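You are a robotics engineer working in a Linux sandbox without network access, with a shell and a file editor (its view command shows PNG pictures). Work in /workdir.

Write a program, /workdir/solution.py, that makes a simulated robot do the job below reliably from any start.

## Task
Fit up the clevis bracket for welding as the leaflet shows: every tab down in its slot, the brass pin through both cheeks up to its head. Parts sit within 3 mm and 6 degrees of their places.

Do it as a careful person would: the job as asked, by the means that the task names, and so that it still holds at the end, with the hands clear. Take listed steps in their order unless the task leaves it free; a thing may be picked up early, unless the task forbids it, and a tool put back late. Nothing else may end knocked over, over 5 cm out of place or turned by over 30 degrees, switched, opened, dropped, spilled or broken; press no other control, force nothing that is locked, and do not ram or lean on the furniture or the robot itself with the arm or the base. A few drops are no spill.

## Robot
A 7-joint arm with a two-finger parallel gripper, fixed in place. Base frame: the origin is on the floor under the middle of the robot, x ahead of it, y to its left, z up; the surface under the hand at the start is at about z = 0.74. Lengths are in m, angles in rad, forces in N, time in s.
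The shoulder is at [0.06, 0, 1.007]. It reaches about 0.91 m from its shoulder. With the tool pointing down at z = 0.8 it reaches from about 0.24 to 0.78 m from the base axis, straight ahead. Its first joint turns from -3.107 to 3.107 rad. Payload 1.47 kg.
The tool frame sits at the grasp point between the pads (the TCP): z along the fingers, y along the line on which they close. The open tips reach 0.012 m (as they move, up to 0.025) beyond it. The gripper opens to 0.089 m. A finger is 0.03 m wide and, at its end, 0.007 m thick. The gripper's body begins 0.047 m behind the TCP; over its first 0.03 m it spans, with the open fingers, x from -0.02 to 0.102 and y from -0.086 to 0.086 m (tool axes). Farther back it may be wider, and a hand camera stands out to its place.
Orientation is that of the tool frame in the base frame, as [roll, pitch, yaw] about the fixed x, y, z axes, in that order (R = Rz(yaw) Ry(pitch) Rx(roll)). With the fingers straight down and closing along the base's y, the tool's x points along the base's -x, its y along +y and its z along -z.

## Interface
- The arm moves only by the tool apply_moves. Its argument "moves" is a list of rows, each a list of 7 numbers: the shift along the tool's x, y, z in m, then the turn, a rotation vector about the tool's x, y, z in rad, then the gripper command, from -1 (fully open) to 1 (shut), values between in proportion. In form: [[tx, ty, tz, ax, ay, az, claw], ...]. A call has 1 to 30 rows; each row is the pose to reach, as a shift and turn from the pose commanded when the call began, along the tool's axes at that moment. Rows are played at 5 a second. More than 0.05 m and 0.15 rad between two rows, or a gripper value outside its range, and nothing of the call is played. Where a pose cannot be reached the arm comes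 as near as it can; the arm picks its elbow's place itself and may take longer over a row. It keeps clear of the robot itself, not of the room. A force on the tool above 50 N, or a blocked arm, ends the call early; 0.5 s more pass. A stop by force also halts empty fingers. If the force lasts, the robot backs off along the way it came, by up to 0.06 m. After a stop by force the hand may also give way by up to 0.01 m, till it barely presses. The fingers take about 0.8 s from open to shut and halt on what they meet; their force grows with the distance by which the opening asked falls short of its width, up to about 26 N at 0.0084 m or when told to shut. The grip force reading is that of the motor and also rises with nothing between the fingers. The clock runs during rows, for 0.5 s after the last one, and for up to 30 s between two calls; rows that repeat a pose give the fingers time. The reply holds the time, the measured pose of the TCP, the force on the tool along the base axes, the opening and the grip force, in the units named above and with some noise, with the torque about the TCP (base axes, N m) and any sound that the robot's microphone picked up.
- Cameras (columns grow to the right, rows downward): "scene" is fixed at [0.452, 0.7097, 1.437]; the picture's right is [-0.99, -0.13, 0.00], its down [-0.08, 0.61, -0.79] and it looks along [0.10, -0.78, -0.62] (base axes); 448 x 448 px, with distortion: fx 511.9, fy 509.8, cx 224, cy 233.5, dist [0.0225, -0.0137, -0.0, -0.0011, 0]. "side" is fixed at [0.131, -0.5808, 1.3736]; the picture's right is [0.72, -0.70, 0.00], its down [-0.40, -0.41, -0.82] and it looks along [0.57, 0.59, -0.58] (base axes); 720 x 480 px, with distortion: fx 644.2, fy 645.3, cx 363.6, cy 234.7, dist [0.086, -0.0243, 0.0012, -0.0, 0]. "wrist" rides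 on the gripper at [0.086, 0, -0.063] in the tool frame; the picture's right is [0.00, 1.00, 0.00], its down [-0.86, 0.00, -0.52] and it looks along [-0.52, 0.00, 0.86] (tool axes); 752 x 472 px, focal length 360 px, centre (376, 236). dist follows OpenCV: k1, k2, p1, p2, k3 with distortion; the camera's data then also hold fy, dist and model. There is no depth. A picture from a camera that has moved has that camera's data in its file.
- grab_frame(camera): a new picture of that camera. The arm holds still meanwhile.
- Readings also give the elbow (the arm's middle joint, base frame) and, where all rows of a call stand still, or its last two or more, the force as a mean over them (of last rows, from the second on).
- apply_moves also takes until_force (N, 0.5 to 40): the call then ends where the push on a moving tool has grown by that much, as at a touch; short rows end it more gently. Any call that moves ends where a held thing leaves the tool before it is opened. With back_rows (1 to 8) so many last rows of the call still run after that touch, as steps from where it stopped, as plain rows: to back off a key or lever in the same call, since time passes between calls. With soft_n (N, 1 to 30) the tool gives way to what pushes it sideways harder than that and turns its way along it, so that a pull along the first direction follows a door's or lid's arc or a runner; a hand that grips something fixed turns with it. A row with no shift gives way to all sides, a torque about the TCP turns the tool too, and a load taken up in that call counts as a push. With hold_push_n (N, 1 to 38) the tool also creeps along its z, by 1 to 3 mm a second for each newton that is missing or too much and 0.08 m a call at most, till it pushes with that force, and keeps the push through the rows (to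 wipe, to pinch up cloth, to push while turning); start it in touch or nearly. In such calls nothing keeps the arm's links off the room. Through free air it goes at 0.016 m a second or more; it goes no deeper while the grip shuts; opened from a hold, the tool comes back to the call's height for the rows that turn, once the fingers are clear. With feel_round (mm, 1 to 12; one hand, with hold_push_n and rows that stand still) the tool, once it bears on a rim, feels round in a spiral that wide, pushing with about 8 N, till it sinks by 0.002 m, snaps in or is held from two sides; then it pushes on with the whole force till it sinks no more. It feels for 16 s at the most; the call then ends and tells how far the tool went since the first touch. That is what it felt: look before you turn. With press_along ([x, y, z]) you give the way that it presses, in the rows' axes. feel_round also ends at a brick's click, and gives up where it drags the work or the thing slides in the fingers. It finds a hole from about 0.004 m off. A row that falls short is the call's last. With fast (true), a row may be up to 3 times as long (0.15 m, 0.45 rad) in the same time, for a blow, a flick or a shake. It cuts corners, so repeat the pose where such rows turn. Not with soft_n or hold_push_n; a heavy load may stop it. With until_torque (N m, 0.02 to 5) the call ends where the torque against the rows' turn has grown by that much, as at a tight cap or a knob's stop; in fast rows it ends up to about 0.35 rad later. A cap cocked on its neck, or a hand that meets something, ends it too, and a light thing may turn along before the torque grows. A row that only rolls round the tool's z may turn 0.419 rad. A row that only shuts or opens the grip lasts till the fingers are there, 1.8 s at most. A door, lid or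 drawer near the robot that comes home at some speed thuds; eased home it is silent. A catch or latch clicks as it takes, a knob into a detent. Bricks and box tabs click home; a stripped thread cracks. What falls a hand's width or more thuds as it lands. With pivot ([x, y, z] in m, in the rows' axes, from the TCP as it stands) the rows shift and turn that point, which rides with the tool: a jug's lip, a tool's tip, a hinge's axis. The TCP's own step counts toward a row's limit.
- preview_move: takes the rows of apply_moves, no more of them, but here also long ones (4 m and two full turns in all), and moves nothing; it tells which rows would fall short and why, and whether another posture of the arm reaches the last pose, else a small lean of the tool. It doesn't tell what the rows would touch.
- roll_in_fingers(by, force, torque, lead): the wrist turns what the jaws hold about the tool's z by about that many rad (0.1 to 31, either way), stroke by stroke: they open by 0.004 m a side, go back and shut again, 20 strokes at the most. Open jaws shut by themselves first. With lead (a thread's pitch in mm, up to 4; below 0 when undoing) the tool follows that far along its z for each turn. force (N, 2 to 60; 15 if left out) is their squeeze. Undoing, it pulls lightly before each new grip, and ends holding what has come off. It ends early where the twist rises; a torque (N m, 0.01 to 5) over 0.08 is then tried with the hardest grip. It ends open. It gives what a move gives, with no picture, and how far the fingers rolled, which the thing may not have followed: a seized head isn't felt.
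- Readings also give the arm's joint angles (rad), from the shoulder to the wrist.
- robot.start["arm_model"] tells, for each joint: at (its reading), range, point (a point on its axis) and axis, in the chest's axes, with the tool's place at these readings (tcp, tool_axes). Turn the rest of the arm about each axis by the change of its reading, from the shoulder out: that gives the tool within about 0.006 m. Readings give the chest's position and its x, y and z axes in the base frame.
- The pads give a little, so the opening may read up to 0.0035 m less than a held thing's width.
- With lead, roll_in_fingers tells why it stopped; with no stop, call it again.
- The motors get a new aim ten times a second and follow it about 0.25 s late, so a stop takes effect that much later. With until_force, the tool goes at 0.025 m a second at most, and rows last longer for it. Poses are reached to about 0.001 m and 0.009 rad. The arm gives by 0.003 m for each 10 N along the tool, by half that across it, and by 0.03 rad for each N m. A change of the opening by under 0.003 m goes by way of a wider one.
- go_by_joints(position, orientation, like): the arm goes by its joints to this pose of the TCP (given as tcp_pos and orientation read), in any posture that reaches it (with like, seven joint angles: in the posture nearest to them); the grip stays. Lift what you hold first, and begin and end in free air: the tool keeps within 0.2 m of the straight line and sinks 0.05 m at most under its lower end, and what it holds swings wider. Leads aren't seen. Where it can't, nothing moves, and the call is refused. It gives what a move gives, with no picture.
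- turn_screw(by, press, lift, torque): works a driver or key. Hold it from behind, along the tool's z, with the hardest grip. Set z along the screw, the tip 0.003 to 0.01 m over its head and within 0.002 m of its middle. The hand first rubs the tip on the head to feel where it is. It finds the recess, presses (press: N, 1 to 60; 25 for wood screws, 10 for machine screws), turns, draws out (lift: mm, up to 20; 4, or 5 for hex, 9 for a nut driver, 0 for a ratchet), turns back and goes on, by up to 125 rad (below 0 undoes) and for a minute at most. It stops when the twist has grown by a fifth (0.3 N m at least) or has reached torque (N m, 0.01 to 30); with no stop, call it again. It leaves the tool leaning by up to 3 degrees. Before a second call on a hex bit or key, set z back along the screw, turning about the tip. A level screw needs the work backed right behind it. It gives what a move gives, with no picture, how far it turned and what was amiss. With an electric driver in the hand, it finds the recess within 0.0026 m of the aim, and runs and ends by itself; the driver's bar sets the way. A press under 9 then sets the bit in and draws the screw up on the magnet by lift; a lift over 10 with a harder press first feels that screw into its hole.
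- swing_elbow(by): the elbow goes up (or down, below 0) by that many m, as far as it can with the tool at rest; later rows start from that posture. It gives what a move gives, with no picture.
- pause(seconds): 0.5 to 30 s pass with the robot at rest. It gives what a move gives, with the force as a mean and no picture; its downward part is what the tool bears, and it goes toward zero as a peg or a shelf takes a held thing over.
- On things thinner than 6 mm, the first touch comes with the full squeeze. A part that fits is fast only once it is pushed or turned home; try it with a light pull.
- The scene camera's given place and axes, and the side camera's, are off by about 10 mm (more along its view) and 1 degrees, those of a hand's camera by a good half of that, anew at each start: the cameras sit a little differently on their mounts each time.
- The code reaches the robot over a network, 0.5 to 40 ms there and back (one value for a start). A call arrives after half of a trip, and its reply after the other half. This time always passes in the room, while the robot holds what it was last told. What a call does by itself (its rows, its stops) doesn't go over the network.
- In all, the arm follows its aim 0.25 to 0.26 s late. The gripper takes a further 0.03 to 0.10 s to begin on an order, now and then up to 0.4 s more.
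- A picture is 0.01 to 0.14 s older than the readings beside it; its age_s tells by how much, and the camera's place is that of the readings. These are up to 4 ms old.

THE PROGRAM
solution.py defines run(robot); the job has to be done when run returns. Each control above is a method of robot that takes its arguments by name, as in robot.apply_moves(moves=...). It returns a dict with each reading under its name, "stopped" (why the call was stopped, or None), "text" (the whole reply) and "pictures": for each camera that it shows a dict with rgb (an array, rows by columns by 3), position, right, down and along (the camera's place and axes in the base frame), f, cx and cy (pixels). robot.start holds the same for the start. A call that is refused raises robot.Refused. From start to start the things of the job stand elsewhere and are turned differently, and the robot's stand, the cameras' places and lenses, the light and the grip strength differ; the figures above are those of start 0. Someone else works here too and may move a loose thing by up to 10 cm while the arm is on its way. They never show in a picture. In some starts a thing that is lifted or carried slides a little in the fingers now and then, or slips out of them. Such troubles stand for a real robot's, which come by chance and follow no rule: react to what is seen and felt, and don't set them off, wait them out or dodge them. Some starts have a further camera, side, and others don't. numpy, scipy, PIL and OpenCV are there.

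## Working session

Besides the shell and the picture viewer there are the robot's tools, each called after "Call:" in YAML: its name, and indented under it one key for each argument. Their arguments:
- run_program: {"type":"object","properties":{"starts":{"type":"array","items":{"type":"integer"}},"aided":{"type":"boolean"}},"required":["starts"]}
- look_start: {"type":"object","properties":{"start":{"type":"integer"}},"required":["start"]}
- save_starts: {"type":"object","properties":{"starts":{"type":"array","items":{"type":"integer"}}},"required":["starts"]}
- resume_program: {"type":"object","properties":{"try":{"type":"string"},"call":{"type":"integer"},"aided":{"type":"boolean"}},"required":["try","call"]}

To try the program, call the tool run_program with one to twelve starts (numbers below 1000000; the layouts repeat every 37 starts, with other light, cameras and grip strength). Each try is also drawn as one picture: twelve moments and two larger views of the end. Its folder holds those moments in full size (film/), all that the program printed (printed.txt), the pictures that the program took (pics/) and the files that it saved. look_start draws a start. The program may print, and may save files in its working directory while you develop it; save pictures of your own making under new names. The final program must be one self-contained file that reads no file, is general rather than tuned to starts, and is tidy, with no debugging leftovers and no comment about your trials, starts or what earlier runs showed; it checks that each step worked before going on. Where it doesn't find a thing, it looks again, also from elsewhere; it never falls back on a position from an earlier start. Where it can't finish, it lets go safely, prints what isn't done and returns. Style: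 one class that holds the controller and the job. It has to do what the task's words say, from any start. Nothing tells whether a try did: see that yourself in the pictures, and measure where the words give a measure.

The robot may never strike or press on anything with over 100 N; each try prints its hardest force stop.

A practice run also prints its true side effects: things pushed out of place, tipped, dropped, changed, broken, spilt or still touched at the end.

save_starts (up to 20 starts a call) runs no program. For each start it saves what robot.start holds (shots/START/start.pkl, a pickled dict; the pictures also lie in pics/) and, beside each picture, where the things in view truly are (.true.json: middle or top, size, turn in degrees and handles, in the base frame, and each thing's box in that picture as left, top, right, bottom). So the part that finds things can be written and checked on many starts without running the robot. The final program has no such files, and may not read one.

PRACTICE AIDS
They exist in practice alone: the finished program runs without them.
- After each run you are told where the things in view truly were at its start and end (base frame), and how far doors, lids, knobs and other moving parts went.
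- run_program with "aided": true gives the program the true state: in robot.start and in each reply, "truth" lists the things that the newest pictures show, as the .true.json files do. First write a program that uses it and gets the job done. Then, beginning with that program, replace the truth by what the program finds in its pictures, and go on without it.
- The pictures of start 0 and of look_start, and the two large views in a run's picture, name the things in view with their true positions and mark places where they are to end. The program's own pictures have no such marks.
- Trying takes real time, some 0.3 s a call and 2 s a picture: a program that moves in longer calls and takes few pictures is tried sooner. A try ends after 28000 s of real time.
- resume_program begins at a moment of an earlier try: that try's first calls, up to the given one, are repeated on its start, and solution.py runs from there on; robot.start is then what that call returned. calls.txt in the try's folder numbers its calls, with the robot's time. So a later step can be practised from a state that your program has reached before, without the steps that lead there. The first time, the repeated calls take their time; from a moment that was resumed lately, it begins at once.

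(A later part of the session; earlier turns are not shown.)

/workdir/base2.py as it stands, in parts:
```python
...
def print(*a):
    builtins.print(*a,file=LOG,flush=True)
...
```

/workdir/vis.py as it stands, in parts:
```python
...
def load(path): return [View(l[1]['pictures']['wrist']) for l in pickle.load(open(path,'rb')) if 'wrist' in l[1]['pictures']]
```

View /workdir/v/a.png

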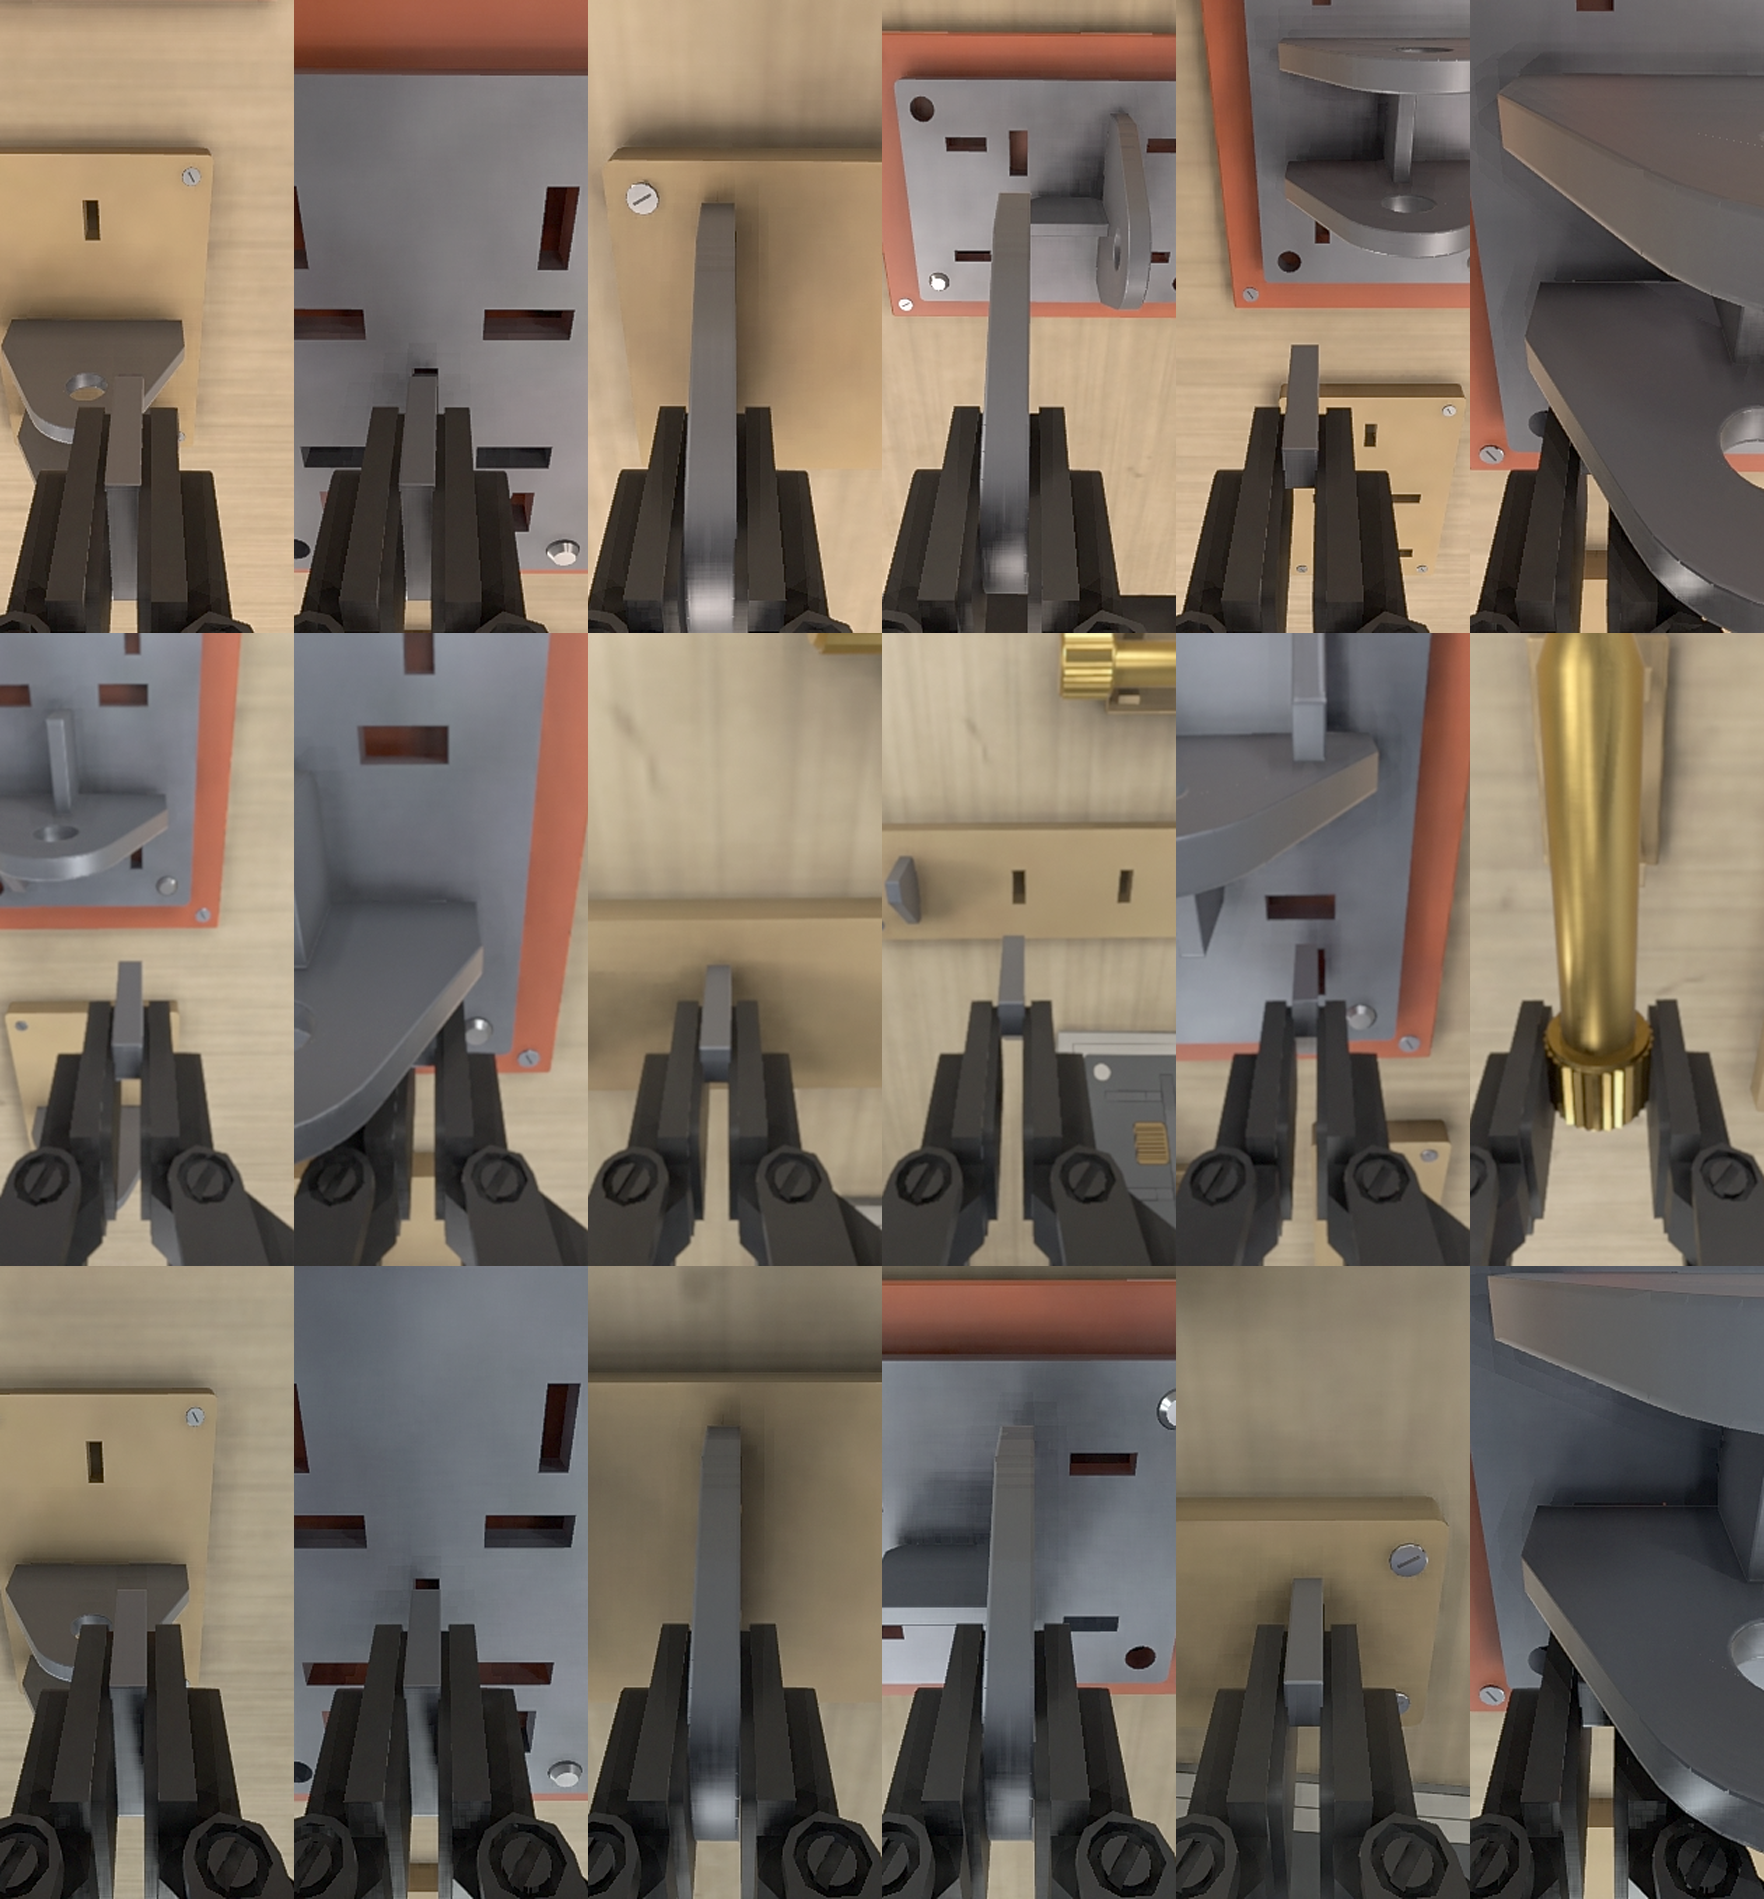

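```bash
mkdir -p /workdir/src && cd /workdir && python3 - <<'EOF'
import pickle,json,numpy as np
rows=[]
for s in range(37):
    d=pickle.load(open(f'shots/{s}/start.pkl','rb'))
    T=json.load(open(f'shots/{s}/pics/000_scene.true.json')) if __import__('os').path.exists(f'shots/{s}/pics/000_scene.true.json') else None
    if s==0: print(d.keys(), d['arm_model']['range'], d['pictures']['wrist'].keys()); print(__import__('os').listdir('shots/0'),__import__('os').listdir('shots/0/pics')); print(str(T)[:900])
    T=T if isinstance(T,list) else T['things']
    b=[t for t in T if 'base' in t['name']]
    print(s,b[0].get('centre',b[0].get('top')) if b else None,'side' in d['pictures'],end=' | ')
EOF
```

```text
dict_keys(['stopped', 'text', 'time', 'tcp_pos', 'orientation', 'force', 'torque', 'width', 'gripper_force', 'joint angles', 'elbow', 'chest position', 'chest axes', 'pictures', 'arm_model']) [[-3.05433, 3.05433], [-2.02458, 2.05949], [-3.05433, 3.05433], [-0.05236, 3.15905], [-3.05433, 3.05433], [-1.65806, 3.10669], [-3.05433, 3.05433]] dict_keys(['position', 'right', 'down', 'along', 'f', 'cx', 'cy', 'age_s', 'rgb'])
['start.pkl', 'pics'] ['000_wrist.true.json', '000_scene.png', '000_side.true.json', '000_wrist.json', '000_scene.json', '000_scene.true.json', '000_wrist.png', '000_side.json', '000_side.png']
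{'time_s': 0.0, 'things': [{'name': 'cheek plate', 'centre': [0.575, 0.293, 0.785], 'size': [0.008, 0.084, 0.083], 'yaw': -90.0, 'tilt': 0, 'foot_top_z': [0.743, 0.826], 'box': [151, 378, 208, 417]}, {'name': 'cheek plate', 'centre': [0.575, 0.235, 0.785], 'size': [0.008, 0.084, 0.083], 'yaw': -90.0, 'tilt': 0, 'foot_top_z': [0.743, 0.826], 'box': [160, 347, 214, 384]}, {'name': 'web plate', 'centre': [0.575, 0.179, 0.763], 'size': [0.035, 0.006, 0.041], 'yaw': -90.0, 'tilt': 0, 'foot_top_z': [0.743, 0.784], 'box': [190, 331, 197, 350]}, {'name': 'gusset', 'centre': [0.629, -0.169, 0.765], 'size': [0.036, 0.006, 0.043], 'yaw': 0.0, 'tilt': 0, 'foot_top_z': [0.743, 0.786], 'box': [190, 212, 206, 226]}, {'name': 'gusset', 'centre': [0.629, -0.223, 0.765], 'size': [0.036, 0.006, 0.043], 'yaw': 0.0, 'tilt': 0, 'foot_top_z': [0.743, 0.786], 'box': [195, 199, 211, 212]}, {'name': 'gusset', 'ce
0 [0.575, 0.0, 0.753] True | 1 [0.625, 0.1, 0.753] True | 2 [0.625, 0.05, 0.753] True | 3 [0.675, 0.05, 0.753] True | 4 [0.575, 0.0, 0.753] True | 5 [0.675, 0.05, 0.753] True | 6 None True | 7 [0.625, 0.1, 0.753] True | 8 None True | 9 [0.675, 0.0, 0.753] True | 10 None True | 11 [0.575, 0.0, 0.753] True | 12 [0.625, 0.0, 0.753] True | 13 None True | 14 [0.575, 0.05, 0.753] True | 15 [0.625, 0.1, 0.753] True | 16 [0.575, 0.15, 0.753] True | 17 [0.675, 0.1, 0.753] True | 18 [0.625, -0.05, 0.753] True | 19 [0.575, 0.15, 0.753] True | 20 [0.625, 0.0, 0.753] True | 21 [0.625, 0.0, 0.753] True | 22 [0.575, 0.1, 0.753] True | 23 [0.675, 0.0, 0.753] True | 24 [0.625, 0.05, 0.753] True | 25 [0.625, 0.15, 0.753] True | 26 [0.625, 0.05, 0.753] True | 27 [0.575, 0.1, 0.753] True | 28 [0.675, 0.1, 0.753] True | 29 [0.575, 0.05, 0.753] True | 30 None True | 31 [0.625, 0.0, 0.753] True | 32 None True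 | 33 [0.575, 0.05, 0.753] True | 34 None True | 35 None True | 36 [0.625, 0.1, 0.753] True | 
```

```bash
cd /workdir && cat > solution.py <<'EOF'
import numpy as np, pickle
from scipy.spatial.transform import Rotation
UP=np.array([0,0,1.]); DOWN=np.diag([-1.,1,-1]); PI=np.pi
def tool_frame(c):
    c=np.asarray(c,float); out=np.zeros(c.shape[:-1]+(4,4))
    out[...,:3,:3]=Rotation.from_euler('ZYX',c[...,3:]).as_matrix()@DOWN; out[...,:3,3]=c[...,:3]; out[...,3,3]=1
    return out
def pull(c):
    c=np.array(c,float)
    while True:
        w=c[:3]-tool_frame(c)[:3,2]*.247-[.06,0,1.007]
        if np.hypot(np.hypot(*w[:2])-.076,w[2])<.63: return c
        c[:2]-=w[:2]*.005
class C:
    def __init__(s,r): s.r=r; s.log=[]; s.claw=-1
    def joints(s,c):
        az=np.arctan2(c[1],c[0]-.06); T=tool_frame(c)
        s.last=s.r.go_by_joints(position=list(c[:3]),orientation=list(Rotation.from_matrix(T[:3,:3]).as_euler('xyz')),like=[az,.1,0,1.8,0,1.3,PI+az-c[3]]); s.aim=np.array(c,float)
    def move(s,c):
        c=np.array(c,float); d=c-s.aim; n=int(max(1,np.ceil(np.linalg.norm(d[:3])/.035),np.ceil(np.linalg.norm(d[3:])/.13)))
        path=s.aim+d*(np.arange(1,n+1)/n)[:,None]; path=np.r_[path,[c,c]]
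        for i in range(0,len(path),22):
            rel=np.linalg.inv(tool_frame(s.aim))@tool_frame(path[i:i+22])
            rows=np.c_[rel[:,:3,3],Rotation.from_matrix(rel[:,:3,:3]).as_rotvec(),np.full(len(rel),s.claw)]
            s.last=s.r.apply_moves(moves=rows.tolist()); s.aim=path[i:i+22][-1]
        e=np.linalg.norm(s.aim[:3]-s.last['tcp_pos'])
        if e>.003 or s.last['stopped']: print('short',c.round(2),round(e,4),s.last['stopped'],s.last['joint angles'])
    def snap(s,n):
        s.log.append((n,s.r.grab_frame(camera='wrist'),s.last))
    def over(s,t,yaw,back,side,z,tilt=0,roll=0):
        cam=np.array([t[0]-back*np.cos(yaw)-side*np.sin(yaw),t[1]-back*np.sin(yaw)+side*np.cos(yaw),z])
        c=np.r_[0,0,0,yaw,tilt,roll]; c[:3]=cam-tool_frame(c)[:3,:3]@[.086,0,-.063]
        return pull(c)
def run(robot):
    c=C(robot)
    for i,y in enumerate(np.linspace(-.42,.42,8)):
        p=pull([.5+.1*(i%2),y,1.04,PI/2,0,0])
        (c.move if i else c.joints)(p); c.snap('survey')
    T=[t for l in c.log for t in l[1]['truth']]
    B=np.array([t for t in T if 'base' in t['name']][0]['centre'])
    for yaw,tilt,roll in ((.25,.3,0),(.5,0,.3),(.75,.55,0),(1.25,0,0),(1.5,.3,-.3),(1.75,.55,0)):
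        c.move(c.over(B,yaw*PI,.185*np.tan(.28-tilt),-.185*np.tan(roll),.758+.185,tilt,roll)); c.snap('cal')
    for n,t in (('gusset',B+[.054,-.331,0]),('gusset',B+[.054,-.169,0]),('pin',B+[-.045,-.212,0]),('web',B+[0,.179,0]),('cheek',B+[0,.293,0]))[::-1]:
        az=np.arctan2(t[1],t[0]-.06)
        V=((.5,.10,.02),(.5,.03,.11),(1.5,.10,-.02))
        for yaw,back,side in (V if c.aim[3]<PI else V[::-1]):
            c.move(c.over(t,az+yaw*PI,back,side,.955)); c.snap(n)
    print(robot.preview_move(moves=[[0,0,0.02,0,0,0,-1],[0.5,0.5,0,0,0,1,-1]]))
    print(c.last['time'])
    pickle.dump(c.log,open('log.pkl','wb'))
EOF
cp solution.py collect1.py
```

```text
(no output)
```

Call:
run_program:
  starts: [0,1,3,7,17,18,39,50]
  aided: true

```text
start 0: the program ran to its end; ended at 89 s after 64 calls; force stops 0; side effects: none; picture: runs/012_start0/film.png
truly, at the start (base frame, m): cheek plate middle [0.575, 0.293, 0.785], turned -90.0 degrees; cheek plate middle [0.575, 0.235, 0.785], turned -90.0 degrees; web plate middle [0.575, 0.179, 0.763], turned -90.0 degrees; gusset middle [0.629, -0.169, 0.765], turned 0.0 degrees; gusset middle [0.629, -0.223, 0.765], turned 0.0 degrees; gusset middle [0.629, -0.277, 0.765], turned 0.0 degrees; gusset middle [0.629, -0.331, 0.765], turned 0.0 degrees; alignment pin middle [0.53, -0.212, 0.766], turned -91.0 degrees; slotted base plate middle [0.575, 0.0, 0.753], turned -90.0 degrees
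truly, at the end (base frame, m): cheek plate middle [0.575, 0.293, 0.785], turned -90.0 degrees; cheek plate middle [0.575, 0.235, 0.785], turned -90.0 degrees; web plate middle [0.575, 0.179, 0.763], turned -90.0 degrees; gusset middle [0.629, -0.169, 0.765], turned 0.0 degrees; gusset middle [0.629, -0.223, 0.765], turned 0.0 degrees; gusset middle [0.629, -0.277, 0.765], turned 0.0 degrees; gusset middle [0.629, -0.331, 0.765], turned 0.0 degrees; alignment pin middle [0.53, -0.212, 0.766], turned -91.0 degrees; leaflet middle [0.835, -0.098, 0.873], turned -109.0 degrees; slotted base plate middle [0.575, 0.0, 0.753], turned -90.0 degrees
short [ 0.54 -0.08  0.89  1.28  0.    0.  ] 0.0031 None [-0.117, 0.141, -0.052, 2.094, 0.012, 0.908, 1.679]
{'stopped': None, 'text': 'every row is in reach', 'every row is in reach': '', 'truth': [{'name': 'cheek plate', 'centre': [0.575, 0.293, 0.785], 'size': [0.008, 0.084, 0.083], 'yaw': -90.0, 'tilt': 0, 'foot_top_z': [0.743, 0.826]}, {'name': 'cheek plate', 'centre': [0.575, 0.235, 0.785], 'size': [0.008, 0.084, 0.083], 'yaw': -90.0, 'tilt': 0, 'foot_top_z': [0.743, 0.826]}, {'name': 'web plate', 'centre': [0.575, 0.179, 0.763], 'size': [0.035, 0.006, 0.041], 'yaw': -90.0, 'tilt': 0, 'foot_top_z': [0.743, 0.784]}, {'name': 'gusset', 'centre': [0.629, -0.169, 0.765], 'size': [0.036, 0.006, 0.043], 'yaw': 0.0, 'tilt': 0, 'foot_top_z': [0.743, 0.786]}, {'name': 'gusset', 'centre': [0.629, -0.223, 0.765], 'size': [0.036, 0.006, 0.043], 'yaw': 0.0, 'tilt': 0, 'foot_top_z': [0.743, 0.786]}, {'name': 'gusset', 'centre': [0.629, -0.277, 0.765], 'size': [0.036, 0.006, 0.043], 'yaw': 0.0, 'tilt': 0, 'foot_top_z': [0.743, 0.786]}, {'name': 'gusset', 'centre': [0.629, -0.331, 0.765], 'size': [0.036, 0.006, 0.043], 'yaw': 0.0, 'tilt': 0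, 'foot_top_z': [0.743, 0.786]}, {'name': 'alignment pin', 'centre': [0.53, -0.212, 0.766], 'size': [0.024, 0.024, 0.096], 'yaw': -91.0, 'tilt': 90, 'foot_top_z': [0.754, 0.778]}, {'name': 'leaflet', 'centre': [0.835, -0.098, 0.873], 'size': [0.42, 0.193, 0.265], 'yaw': -109.0, 'tilt': 0, 'foot_top_z': [0.74, 1.005]}, {'name': 'slotted base plate', 'centre': [0.575, 0.0, 0.753], 'size': [0.15, 0.11, 0.01], 'yaw': -90.0, 'tilt': 0, 'foot_top_z': [0.748, 0.758]}], 'pictures': {}}
89.0

start 1: the program ran to its end; ended at 87 s after 64 calls; force stops 0; side effects: none; picture: runs/012_start1/film.png
truly, at the start (base frame, m): cheek plate middle [0.625, 0.393, 0.785], turned -90.0 degrees; cheek plate middle [0.625, 0.335, 0.785], turned -90.0 degrees; web plate middle [0.625, 0.279, 0.763], turned -90.0 degrees; gusset middle [0.679, -0.069, 0.765], turned 0.0 degrees; gusset middle [0.679, -0.123, 0.765], turned 0.0 degrees; gusset middle [0.679, -0.177, 0.765], turned 0.0 degrees; gusset middle [0.679, -0.231, 0.765], turned 0.0 degrees; alignment pin middle [0.58, -0.112, 0.766], turned -91.0 degrees; slotted base plate middle [0.625, 0.1, 0.753], turned -90.0 degrees
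truly, at the end (base frame, m): cheek plate middle [0.625, 0.393, 0.785], turned -90.0 degrees; cheek plate middle [0.625, 0.335, 0.785], turned -90.0 degrees; web plate middle [0.625, 0.279, 0.763], turned -90.0 degrees; gusset middle [0.679, -0.069, 0.765], turned 0.0 degrees; gusset middle [0.679, -0.123, 0.765], turned 0.0 degrees; gusset middle [0.679, -0.177, 0.765], turned 0.0 degrees; gusset middle [0.679, -0.231, 0.765], turned 0.0 degrees; alignment pin middle [0.58, -0.112, 0.766], turned -91.0 degrees; slotted base plate middle [0.625, 0.1, 0.753], turned -90.0 degrees
short [ 0.6  -0.3   1.04  1.57  0.    0.  ] 0.0046 None [-0.51, 0.546, 0.007, 1.094, -0.002, 1.501, 1.07]
short [ 0.6  -0.06  1.04  1.57  0.    0.  ] 0.0034 None [-0.248, 0.236, 0.161, 1.534, -0.035, 1.375, 1.489]
short [0.56 0.16 0.84 2.36 0.55 0.  ] 0.0034 None [0.115, 0.321, 0.387, 2.1, -0.963, 0.82, 1.969]
short [0.62 0.37 0.89 2.18 0.   0.  ] 0.003 None [0.365, 0.813, 0.38, 1.108, -0.286, 1.271, 1.684]
short [ 0.67 -0.21  0.89  4.36  0.    0.  ] 0.0041 None [-0.922, 0.867, 0.93, 1.311, -0.693, 1.293, -1.201]
{'stopped': None, 'text': 'every row is in reach', 'every row is in reach': '', 'truth': [{'name': 'cheek plate', 'centre': [0.625, 0.393, 0.785], 'size': [0.008, 0.084, 0.083], 'yaw': -90.0, 'tilt': 0, 'foot_top_z': [0.743, 0.826]}, {'name': 'cheek plate', 'centre': [0.625, 0.335, 0.785], 'size': [0.008, 0.084, 0.083], 'yaw': -90.0, 'tilt': 0, 'foot_top_z': [0.743, 0.826]}, {'name': 'web plate', 'centre': [0.625, 0.279, 0.763], 'size': [0.035, 0.006, 0.041], 'yaw': -90.0, 'tilt': 0, 'foot_top_z': [0.743, 0.784]}, {'name': 'gusset', 'centre': [0.679, -0.069, 0.765], 'size': [0.036, 0.006, 0.043], 'yaw': 0.0, 'tilt': 0, 'foot_top_z': [0.743, 0.786]}, {'name': 'gusset', 'centre': [0.679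, -0.123, 0.765], 'size': [0.036, 0.006, 0.043], 'yaw': 0.0, 'tilt': 0, 'foot_top_z': [0.743, 0.786]}, {'name': 'gusset', 'centre': [0.679, -0.177, 0.765], 'size': [0.036, 0.006, 0.043], 'yaw': 0.0, 'tilt': 0, 'foot_top_z': [0.743, 0.786]}, {'name': 'gusset', 'centre': [0.679, -0.231, 0.765], 'size': [0.036, 0.006, 0.043], 'yaw': 0.0, 'tilt': 0, 'foot_top_z': [0.743, 0.786]}, {'name': 'alignment pin', 'centre': [0.58, -0.112, 0.766], 'size': [0.024, 0.024, 0.096], 'yaw': -91.0, 'tilt': 90, 'foot_top_z': [0.754, 0.778]}, {'name': 'slotted base plate', 'centre': [0.625, 0.1, 0.753], 'size': [0.15, 0.11, 0.01], 'yaw': -90.0, 'tilt': 0, 'foot_top_z': [0.748, 0.758]}], 'pictures': {}}
87.1

start 3: the program ran to its end; ended at 87 s after 64 calls; force stops 0; side effects: none; picture: runs/012_start3/film.png
truly, at the start (base frame, m): cheek plate middle [0.675, 0.343, 0.785], turned -90.0 degrees; cheek plate middle [0.675, 0.285, 0.785], turned -90.0 degrees; web plate middle [0.675, 0.229, 0.763], turned -90.0 degrees; gusset middle [0.729, -0.119, 0.765], turned 0.0 degrees; gusset middle [0.729, -0.173, 0.765], turned 0.0 degrees; gusset middle [0.729, -0.227, 0.765], turned 0.0 degrees; gusset middle [0.729, -0.281, 0.765], turned 0.0 degrees; alignment pin middle [0.63, -0.162, 0.766], turned -91.0 degrees; slotted base plate middle [0.675, 0.05, 0.753], turned -90.0 degrees
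truly, at the end (base frame, m): cheek plate middle [0.675, 0.343, 0.785], turned -90.0 degrees; cheek plate middle [0.675, 0.285, 0.785], turned -90.0 degrees; web plate middle [0.675, 0.229, 0.763], turned -90.0 degrees; gusset middle [0.729, -0.119, 0.765], turned 0.0 degrees; gusset middle [0.729, -0.173, 0.765], turned 0.0 degrees; gusset middle [0.729, -0.227, 0.765], turned 0.0 degrees; gusset middle [0.729, -0.281, 0.765], turned 0.0 degrees; alignment pin middle [0.63, -0.162, 0.766], turned -91.0 degrees; leaflet middle [0.922, -0.05, 0.873], turned -83.0 degrees; slotted base plate middle [0.675, 0.05, 0.753], turned -90.0 degrees
{'stopped': None, 'text': 'every row is in reach', 'every row is in reach': '', 'truth': [{'name': 'cheek plate', 'centre': [0.675, 0.343, 0.785], 'size': [0.008, 0.084, 0.083], 'yaw': -90.0, 'tilt': 0, 'foot_top_z': [0.743, 0.826]}, {'name': 'cheek plate', 'centre': [0.675, 0.285, 0.785], 'size': [0.008, 0.084, 0.083], 'yaw': -90.0, 'tilt': 0, 'foot_top_z': [0.743, 0.826]}, {'name': 'web plate', 'centre': [0.675, 0.229, 0.763], 'size': [0.035, 0.006, 0.041], 'yaw': -90.0, 'tilt': 0, 'foot_top_z': [0.743, 0.784]}, {'name': 'gusset', 'centre': [0.729, -0.119, 0.765], 'size': [0.036, 0.006, 0.043], 'yaw': 0.0, 'tilt': 0, 'foot_top_z': [0.743, 0.786]}, {'name': 'gusset', 'centre': [0.729, -0.173, 0.765], 'size': [0.036, 0.006, 0.043], 'yaw': 0.0, 'tilt': 0, 'foot_top_z': [0.743, 0.786]}, {'name': 'gusset', 'centre': [0.729, -0.227, 0.765], 'size': [0.036, 0.006, 0.043], 'yaw': 0.0, 'tilt': 0, 'foot_top_z': [0.743, 0.786]}, {'name': 'gusset', 'centre': [0.729, -0.281, 0.765], 'size': [0.036, 0.006, 0.043], 'yaw': 0.0, 'tilt': 0, 'foot_top_z': [0.743, 0.786]}, {'name': 'alignment pin', 'centre': [0.63, -0.162, 0.766], 'size': [0.024, 0.024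, 0.096], 'yaw': -91.0, 'tilt': 90, 'foot_top_z': [0.754, 0.778]}, {'name': 'leaflet', 'centre': [0.922, -0.05, 0.873], 'size': [0.42, 0.193, 0.265], 'yaw': -83.0, 'tilt': 0, 'foot_top_z': [0.74, 1.005]}, {'name': 'slotted base plate', 'centre': [0.675, 0.05, 0.753], 'size': [0.15, 0.11, 0.01], 'yaw': -90.0, 'tilt': 0, 'foot_top_z': [0.748, 0.758]}], 'pictures': {}}
87.1

start 7: the program ran to its end; ended at 88 s after 64 calls; force stops 0; side effects: none; picture: runs/012_start7/film.png
truly, at the start (base frame, m): cheek plate middle [0.625, 0.393, 0.785], turned -90.0 degrees; cheek plate middle [0.625, 0.335, 0.785], turned -90.0 degrees; web plate middle [0.625, 0.279, 0.763], turned -90.0 degrees; gusset middle [0.679, -0.069, 0.765], turned 0.0 degrees; gusset middle [0.679, -0.123, 0.765], turned 0.0 degrees; gusset middle [0.679, -0.177, 0.765], turned 0.0 degrees; gusset middle [0.679, -0.231, 0.765], turned 0.0 degrees; alignment pin middle [0.58, -0.112, 0.766], turned -91.0 degrees; slotted base plate middle [0.625, 0.1, 0.753], turned -90.0 degrees
truly, at the end (base frame, m): cheek plate middle [0.625, 0.393, 0.785], turned -90.0 degrees; cheek plate middle [0.625, 0.335, 0.785], turned -90.0 degrees; web plate middle [0.625, 0.279, 0.763], turned -90.0 degrees; gusset middle [0.679, -0.069, 0.765], turned 0.0 degrees; gusset middle [0.679, -0.123, 0.765], turned 0.0 degrees; gusset middle [0.679, -0.177, 0.765], turned 0.0 degrees; gusset middle [0.679, -0.231, 0.765], turned 0.0 degrees; alignment pin middle [0.58, -0.112, 0.766], turned -91.0 degrees; slotted base plate middle [0.625, 0.1, 0.753], turned -90.0 degrees; leaflet middle [0.86, 0.071, 0.873], turned -98.0 degrees
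{'stopped': None, 'text': 'every row is in reach', 'every row is in reach': '', 'truth': [{'name': 'cheek plate', 'centre': [0.625, 0.393, 0.785], 'size': [0.008, 0.084, 0.083], 'yaw': -90.0, 'tilt': 0, 'foot_top_z': [0.743, 0.826]}, {'name': 'cheek plate', 'centre': [0.625, 0.335, 0.785], 'size': [0.008, 0.084, 0.083], 'yaw': -90.0, 'tilt': 0, 'foot_top_z': [0.743, 0.826]}, {'name': 'web plate', 'centre': [0.625, 0.279, 0.763], 'size': [0.035, 0.006, 0.041], 'yaw': -90.0, 'tilt': 0, 'foot_top_z': [0.743, 0.784]}, {'name': 'gusset', 'centre': [0.679, -0.069, 0.765], 'size': [0.036, 0.006, 0.043], 'yaw': 0.0, 'tilt': 0, 'foot_top_z': [0.743, 0.786]}, {'name': 'gusset', 'centre': [0.679, -0.123, 0.765], 'size': [0.036, 0.006, 0.043], 'yaw': 0.0, 'tilt': 0, 'foot_top_z': [0.743, 0.786]}, {'name': 'gusset', 'centre': [0.679, -0.177, 0.765], 'size': [0.036, 0.006, 0.043], 'yaw': 0.0, 'tilt': 0, 'foot_top_z': [0.743, 0.786]}, {'name': 'gusset', 'centre': [0.679, -0.231, 0.765], 'size': [0.036, 0.006, 0.043], 'yaw': 0.0, 'tilt': 0, 'foot_top_z': [0.743, 0.786]}, {'name': 'alignment pin', 'centre': [0.58, -0.112, 0.766], 'size': [0.024, 0.024, 0.096], 'yaw': -91.0, 'tilt': 90, 'foot_top_z': [0.754, 0.778]}, {'name': 'slotted base plate', 'centre': [0.625, 0.1, 0.753], 'size': [0.15, 0.11, 0.01], 'yaw': -90.0, 'tilt': 0, 'foot_top_z': [0.748, 0.758]}, {'name': 'leaflet', 'centre': [0.86, 0.071, 0.873], 'size': [0.42, 0.193, 0.265], 'yaw': -98.0, 'tilt': 0, 'foot_top_z': [0.74, 1.005]}], 'pictures': {}}
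87.5

start 17: the program ran to its end; ended at 88 s after 64 calls; force stops 0; side effects: none; picture: runs/012_start17/film.png
truly, at the start (base frame, m): cheek plate middle [0.675, 0.393, 0.785], turned -90.0 degrees; cheek plate middle [0.675, 0.335, 0.785], turned -90.0 degrees; web plate middle [0.675, 0.279, 0.763], turned -90.0 degrees; gusset middle [0.729, -0.069, 0.765], turned 0.0 degrees; gusset middle [0.729, -0.123, 0.765], turned 0.0 degrees; gusset middle [0.729, -0.177, 0.765], turned 0.0 degrees; gusset middle [0.729, -0.231, 0.765], turned 0.0 degrees; alignment pin middle [0.63, -0.112, 0.766], turned -91.0 degrees; slotted base plate middle [0.675, 0.1, 0.753], turned -90.0 degrees
truly, at the end (base frame, m): cheek plate middle [0.675, 0.393, 0.785], turned -90.0 degrees; cheek plate middle [0.675, 0.335, 0.785], turned -90.0 degrees; web plate middle [0.675, 0.279, 0.763], turned -90.0 degrees; gusset middle [0.729, -0.069, 0.765], turned 0.0 degrees; gusset middle [0.729, -0.123, 0.765], turned 0.0 degrees; gusset middle [0.729, -0.177, 0.765], turned 0.0 degrees; gusset middle [0.729, -0.231, 0.765], turned 0.0 degrees; alignment pin middle [0.63, -0.112, 0.766], turned -91.0 degrees; slotted base plate middle [0.675, 0.1, 0.753], turned -90.0 degrees; leaflet middle [0.924, 0.057, 0.873], turned -92.0 degrees
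{'stopped': None, 'text': 'every row is in reach', 'every row is in reach': '', 'truth': [{'name': 'cheek plate', 'centre': [0.675, 0.393, 0.785], 'size': [0.008, 0.084, 0.083], 'yaw': -90.0, 'tilt': 0, 'foot_top_z': [0.743, 0.826]}, {'name': 'cheek plate', 'centre': [0.675, 0.335, 0.785], 'size': [0.008, 0.084, 0.083], 'yaw': -90.0, 'tilt': 0, 'foot_top_z': [0.743, 0.826]}, {'name': 'web plate', 'centre': [0.675, 0.279, 0.763], 'size': [0.035, 0.006, 0.041], 'yaw': -90.0, 'tilt': 0, 'foot_top_z': [0.743, 0.784]}, {'name': 'gusset', 'centre': [0.729, -0.069, 0.765], 'size': [0.036, 0.006, 0.043], 'yaw': 0.0, 'tilt': 0, 'foot_top_z': [0.743, 0.786]}, {'name': 'gusset', 'centre': [0.729, -0.123, 0.765], 'size': [0.036, 0.006, 0.043], 'yaw': 0.0, 'tilt': 0, 'foot_top_z': [0.743, 0.786]}, {'name': 'gusset', 'centre': [0.729, -0.177, 0.765], 'size': [0.036, 0.006, 0.043], 'yaw': 0.0, 'tilt': 0, 'foot_top_z': [0.743, 0.786]}, {'name': 'gusset', 'centre': [0.729, -0.231, 0.765], 'size': [0.036, 0.006, 0.043], 'yaw': 0.0, 'tilt': 0, 'foot_top_z': [0.743, 0.786]}, {'name': 'alignment pin', 'centre': [0.63, -0.112, 0.766], 'size': [0.024, 0.024, 0.096], 'yaw': -91.0, 'tilt': 90, 'foot_top_z': [0.754, 0.778]}, {'name': 'slotted base plate', 'centre': [0.675, 0.1, 0.753], 'size': [0.15, 0.11, 0.01], 'yaw': -90.0, 'tilt': 0, 'foot_top_z': [0.748, 0.758]}, {'name': 'leaflet', 'centre': [0.924, 0.057, 0.873], 'size': [0.42, 0.193, 0.265], 'yaw': -92.0, 'tilt': 0, 'foot_top_z': [0.74, 1.005]}], 'pictures': {}}
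88.1

start 18: the program ran to its end; ended at 89 s after 64 calls; force stops 0; side effects: none; picture: runs/012_start18/film.png
truly, at the start (base frame, m): cheek plate middle [0.625, 0.243, 0.785], turned -90.0 degrees; cheek plate middle [0.625, 0.185, 0.785], turned -90.0 degrees; web plate middle [0.625, 0.129, 0.763], turned -90.0 degrees; gusset middle [0.679, -0.219, 0.765], turned 0.0 degrees; gusset middle [0.679, -0.273, 0.765], turned 0.0 degrees; gusset middle [0.679, -0.327, 0.765], turned 0.0 degrees; gusset middle [0.679, -0.381, 0.765], turned 0.0 degrees; alignment pin middle [0.58, -0.262, 0.766], turned -91.0 degrees; slotted base plate middle [0.625, -0.05, 0.753], turned -90.0 degrees
truly, at the end (base frame, m): cheek plate middle [0.625, 0.243, 0.785], turned -90.0 degrees; cheek plate middle [0.625, 0.185, 0.785], turned -90.0 degrees; web plate middle [0.625, 0.129, 0.763], turned -90.0 degrees; gusset middle [0.679, -0.219, 0.765], turned 0.0 degrees; gusset middle [0.679, -0.273, 0.765], turned 0.0 degrees; gusset middle [0.679, -0.327, 0.765], turned 0.0 degrees; gusset middle [0.679, -0.381, 0.765], turned 0.0 degrees; alignment pin middle [0.58, -0.262, 0.766], turned -91.0 degrees; slotted base plate middle [0.625, -0.05, 0.753], turned -90.0 degrees; leaflet middle [0.881, -0.021, 0.873], turned -89.0 degrees
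short [ 0.64 -0.37  0.89  1.02  0.    0.  ] 0.0032 None [-0.572, 0.888, 0.007, 0.946, -0.003, 1.304, 1.553]
{'stopped': None, 'text': 'every row is in reach', 'every row is in reach': '', 'truth': [{'name': 'cheek plate', 'centre': [0.625, 0.243, 0.785], 'size': [0.008, 0.084, 0.083], 'yaw': -90.0, 'tilt': 0, 'foot_top_z': [0.743, 0.826]}, {'name': 'cheek plate', 'centre': [0.625, 0.185, 0.785], 'size': [0.008, 0.084, 0.083], 'yaw': -90.0, 'tilt': 0, 'foot_top_z': [0.743, 0.826]}, {'name': 'web plate', 'centre': [0.625, 0.129, 0.763], 'size': [0.035, 0.006, 0.041], 'yaw': -90.0, 'tilt': 0, 'foot_top_z': [0.743, 0.784]}, {'name': 'gusset', 'centre': [0.679, -0.219, 0.765], 'size': [0.036, 0.006, 0.043], 'yaw': 0.0, 'tilt': 0, 'foot_top_z': [0.743, 0.786]}, {'name': 'gusset', 'centre': [0.679, -0.273, 0.765], 'size': [0.036, 0.006, 0.043], 'yaw': 0.0, 'tilt': 0, 'foot_top_z': [0.743, 0.786]}, {'name': 'gusset', 'centre': [0.679, -0.327, 0.765], 'size': [0.036, 0.006, 0.043], 'yaw': 0.0, 'tilt': 0, 'foot_top_z': [0.743, 0.786]}, {'name': 'gusset', 'centre': [0.679, -0.381, 0.765], 'size': [0.036, 0.006, 0.043], 'yaw': 0.0, 'tilt': 0, 'foot_top_z': [0.743, 0.786]}, {'name': 'alignment pin', 'centre': [0.58, -0.262, 0.766], 'size': [0.024, 0.024, 0.096], 'yaw': -91.0, 'tilt': 90, 'foot_top_z': [0.754, 0.778]}, {'name': 'slotted base plate', 'centre': [0.625, -0.05, 0.753], 'size': [0.15, 0.11, 0.01], 'yaw': -90.0, 'tilt': 0, 'foot_top_z': [0.748, 0.758]}, {'name': 'leaflet', 'centre': [0.881, -0.021, 0.873], 'size': [0.42, 0.193, 0.265], 'yaw': -89.0, 'tilt': 0, 'foot_top_z': [0.74, 1.005]}], 'pictures': {}}
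89.1

start 39: the program ran to its end; ended at 88 s after 64 calls; force stops 0; side effects: none; picture: runs/012_start39/film.png
truly, at the start (base frame, m): cheek plate middle [0.625, 0.343, 0.785], turned -90.0 degrees; cheek plate middle [0.625, 0.285, 0.785], turned -90.0 degrees; web plate middle [0.625, 0.229, 0.763], turned -90.0 degrees; gusset middle [0.679, -0.119, 0.765], turned 0.0 degrees; gusset middle [0.679, -0.173, 0.765], turned 0.0 degrees; gusset middle [0.679, -0.227, 0.765], turned 0.0 degrees; gusset middle [0.679, -0.281, 0.765], turned 0.0 degrees; alignment pin middle [0.58, -0.162, 0.766], turned -91.0 degrees; slotted base plate middle [0.625, 0.05, 0.753], turned -90.0 degrees
truly, at the end (base frame, m): cheek plate middle [0.625, 0.343, 0.785], turned -90.0 degrees; cheek plate middle [0.625, 0.285, 0.785], turned -90.0 degrees; web plate middle [0.625, 0.229, 0.763], turned -90.0 degrees; gusset middle [0.679, -0.119, 0.765], turned 0.0 degrees; gusset middle [0.679, -0.173, 0.765], turned 0.0 degrees; gusset middle [0.679, -0.227, 0.765], turned 0.0 degrees; gusset middle [0.679, -0.281, 0.765], turned 0.0 degrees; alignment pin middle [0.58, -0.162, 0.766], turned -91.0 degrees; slotted base plate middle [0.625, 0.05, 0.753], turned -90.0 degrees; leaflet middle [0.884, 0.003, 0.873], turned -92.0 degrees
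{'stopped': None, 'text': 'every row is in reach', 'every row is in reach': '', 'truth': [{'name': 'cheek plate', 'centre': [0.625, 0.343, 0.785], 'size': [0.008, 0.084, 0.083], 'yaw': -90.0, 'tilt': 0, 'foot_top_z': [0.743, 0.826]}, {'name': 'cheek plate', 'centre': [0.625, 0.285, 0.785], 'size': [0.008, 0.084, 0.083], 'yaw': -90.0, 'tilt': 0, 'foot_top_z': [0.743, 0.826]}, {'name': 'web plate', 'centre': [0.625, 0.229, 0.763], 'size': [0.035, 0.006, 0.041], 'yaw': -90.0, 'tilt': 0, 'foot_top_z': [0.743, 0.784]}, {'name': 'gusset', 'centre': [0.679, -0.119, 0.765], 'size': [0.036, 0.006, 0.043], 'yaw': 0.0, 'tilt': 0, 'foot_top_z': [0.743, 0.786]}, {'name': 'gusset', 'centre': [0.679, -0.173, 0.765], 'size': [0.036, 0.006, 0.043], 'yaw': 0.0, 'tilt': 0, 'foot_top_z': [0.743, 0.786]}, {'name': 'gusset', 'centre': [0.679, -0.227, 0.765], 'size': [0.036, 0.006, 0.043], 'yaw': 0.0, 'tilt': 0, 'foot_top_z': [0.743, 0.786]}, {'name': 'gusset', 'centre': [0.679, -0.281, 0.765], 'size': [0.036, 0.006, 0.043], 'yaw': 0.0, 'tilt': 0, 'foot_top_z': [0.743, 0.786]}, {'name': 'alignment pin', 'centre': [0.58, -0.162, 0.766], 'size': [0.024, 0.024, 0.096], 'yaw': -91.0, 'tilt': 90, 'foot_top_z': [0.754, 0.778]}, {'name': 'slotted base plate', 'centre': [0.625, 0.05, 0.753], 'size': [0.15, 0.11, 0.01], 'yaw': -90.0, 'tilt': 0, 'foot_top_z': [0.748, 0.758]}, {'name': 'leaflet', 'centre': [0.884, 0.003, 0.873], 'size': [0.42, 0.193, 0.265], 'yaw': -92.0, 'tilt': 0, 'foot_top_z': [0.74, 1.005]}], 'pictures': {}}
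87.5

start 50: the program ran to its end; ended at 87 s after 64 calls; force stops 0; side effects: none; picture: runs/012_start50/film.png
truly, at the start (base frame, m): cheek plate middle [0.675, 0.393, 0.785], turned -90.0 degrees; cheek plate middle [0.675, 0.335, 0.785], turned -90.0 degrees; web plate middle [0.675, 0.279, 0.763], turned -90.0 degrees; gusset middle [0.729, -0.069, 0.765], turned 0.0 degrees; gusset middle [0.729, -0.123, 0.765], turned 0.0 degrees; gusset middle [0.729, -0.177, 0.765], turned 0.0 degrees; gusset middle [0.729, -0.231, 0.765], turned 0.0 degrees; alignment pin middle [0.63, -0.112, 0.766], turned -91.0 degrees; slotted base plate middle [0.675, 0.1, 0.753], turned -90.0 degrees
truly, at the end (base frame, m): cheek plate middle [0.675, 0.393, 0.785], turned -90.0 degrees; cheek plate middle [0.675, 0.335, 0.785], turned -90.0 degrees; web plate middle [0.675, 0.279, 0.763], turned -90.0 degrees; gusset middle [0.729, -0.069, 0.765], turned 0.0 degrees; gusset middle [0.729, -0.123, 0.765], turned 0.0 degrees; gusset middle [0.729, -0.177, 0.765], turned 0.0 degrees; gusset middle [0.729, -0.231, 0.765], turned 0.0 degrees; alignment pin middle [0.63, -0.112, 0.766], turned -91.0 degrees; slotted base plate middle [0.675, 0.1, 0.753], turned -90.0 degrees
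short [ 0.5  -0.18  1.04  1.57  0.    0.  ] 0.0049 None [-0.412, -0.01, 0.012, 1.841, 0.002, 1.312, 1.169]
short [0.5  0.3  1.04 1.57 0.   0.  ] 0.0035 None [0.157, 0.202, 0.503, 1.606, -0.098, 1.358, 2.241]
short [0.63 0.38 0.89 5.28 0.   0.  ] 0.0039 None [0.211, 1.061, 0.881, 0.883, -0.75, 1.457, -1.279]
short [0.55 0.28 0.89 2.   0.   0.  ] 0.0048 None [0.093, 0.435, 0.51, 1.754, -0.248, 1.018, 1.836]
{'stopped': None, 'text': 'every row is in reach', 'every row is in reach': '', 'truth': [{'name': 'cheek plate', 'centre': [0.675, 0.393, 0.785], 'size': [0.008, 0.084, 0.083], 'yaw': -90.0, 'tilt': 0, 'foot_top_z': [0.743, 0.826]}, {'name': 'cheek plate', 'centre': [0.675, 0.335, 0.785], 'size': [0.008, 0.084, 0.083], 'yaw': -90.0, 'tilt': 0, 'foot_top_z': [0.743, 0.826]}, {'name': 'web plate', 'centre': [0.675, 0.279, 0.763], 'size': [0.035, 0.006, 0.041], 'yaw': -90.0, 'tilt': 0, 'foot_top_z': [0.743, 0.784]}, {'name': 'gusset', 'centre': [0.729, -0.069, 0.765], 'size': [0.036, 0.006, 0.043], 'yaw': 0.0, 'tilt': 0, 'foot_top_z': [0.743, 0.786]}, {'name': 'gusset', 'centre': [0.729, -0.123, 0.765], 'size': [0.036, 0.006, 0.043], 'yaw': 0.0, 'tilt': 0, 'foot_top_z': [0.743, 0.786]}, {'name': 'gusset', 'centre': [0.729, -0.177, 0.765], 'size': [0.036, 0.006, 0.043], 'yaw': 0.0, 'tilt': 0, 'foot_top_z': [0.743, 0.786]}, {'name': 'gusset', 'centre': [0.729, -0.231, 0.765], 'size': [0.036, 0.006, 0.043], 'yaw': 0.0, 'tilt': 0, 'foot_top_z': [0.743, 0.786]}, {'name': 'alignment pin', 'centre': [0.63, -0.112, 0.766], 'size': [0.024, 0.024, 0.096], 'yaw': -91.0, 'tilt': 90, 'foot_top_z': [0.754, 0.778]}, {'name': 'slotted base plate', 'centre': [0.675, 0.1, 0.753], 'size': [0.15, 0.11, 0.01], 'yaw': -90.0, 'tilt': 0, 'foot_top_z': [0.748, 0.758]}], 'pictures': {}}
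87.1
```

```bash
cd /workdir && python3 -c "
import pickle,cv2,numpy as np
L=pickle.load(open('runs/012_start7/log.pkl','rb'))
ims=[cv2.resize(l[1]['pictures']['wrist']['rgb'][...,::-1],None,fx=.5,fy=.5,interpolation=cv2.INTER_AREA) for l in L]
ims.append(ims[0]*0)
cv2.imwrite('v/a.png',np.vstack([np.hstack(ims[i:i+5]) for i in range(0,30,5)]))
"
```

```text
(no output)
```

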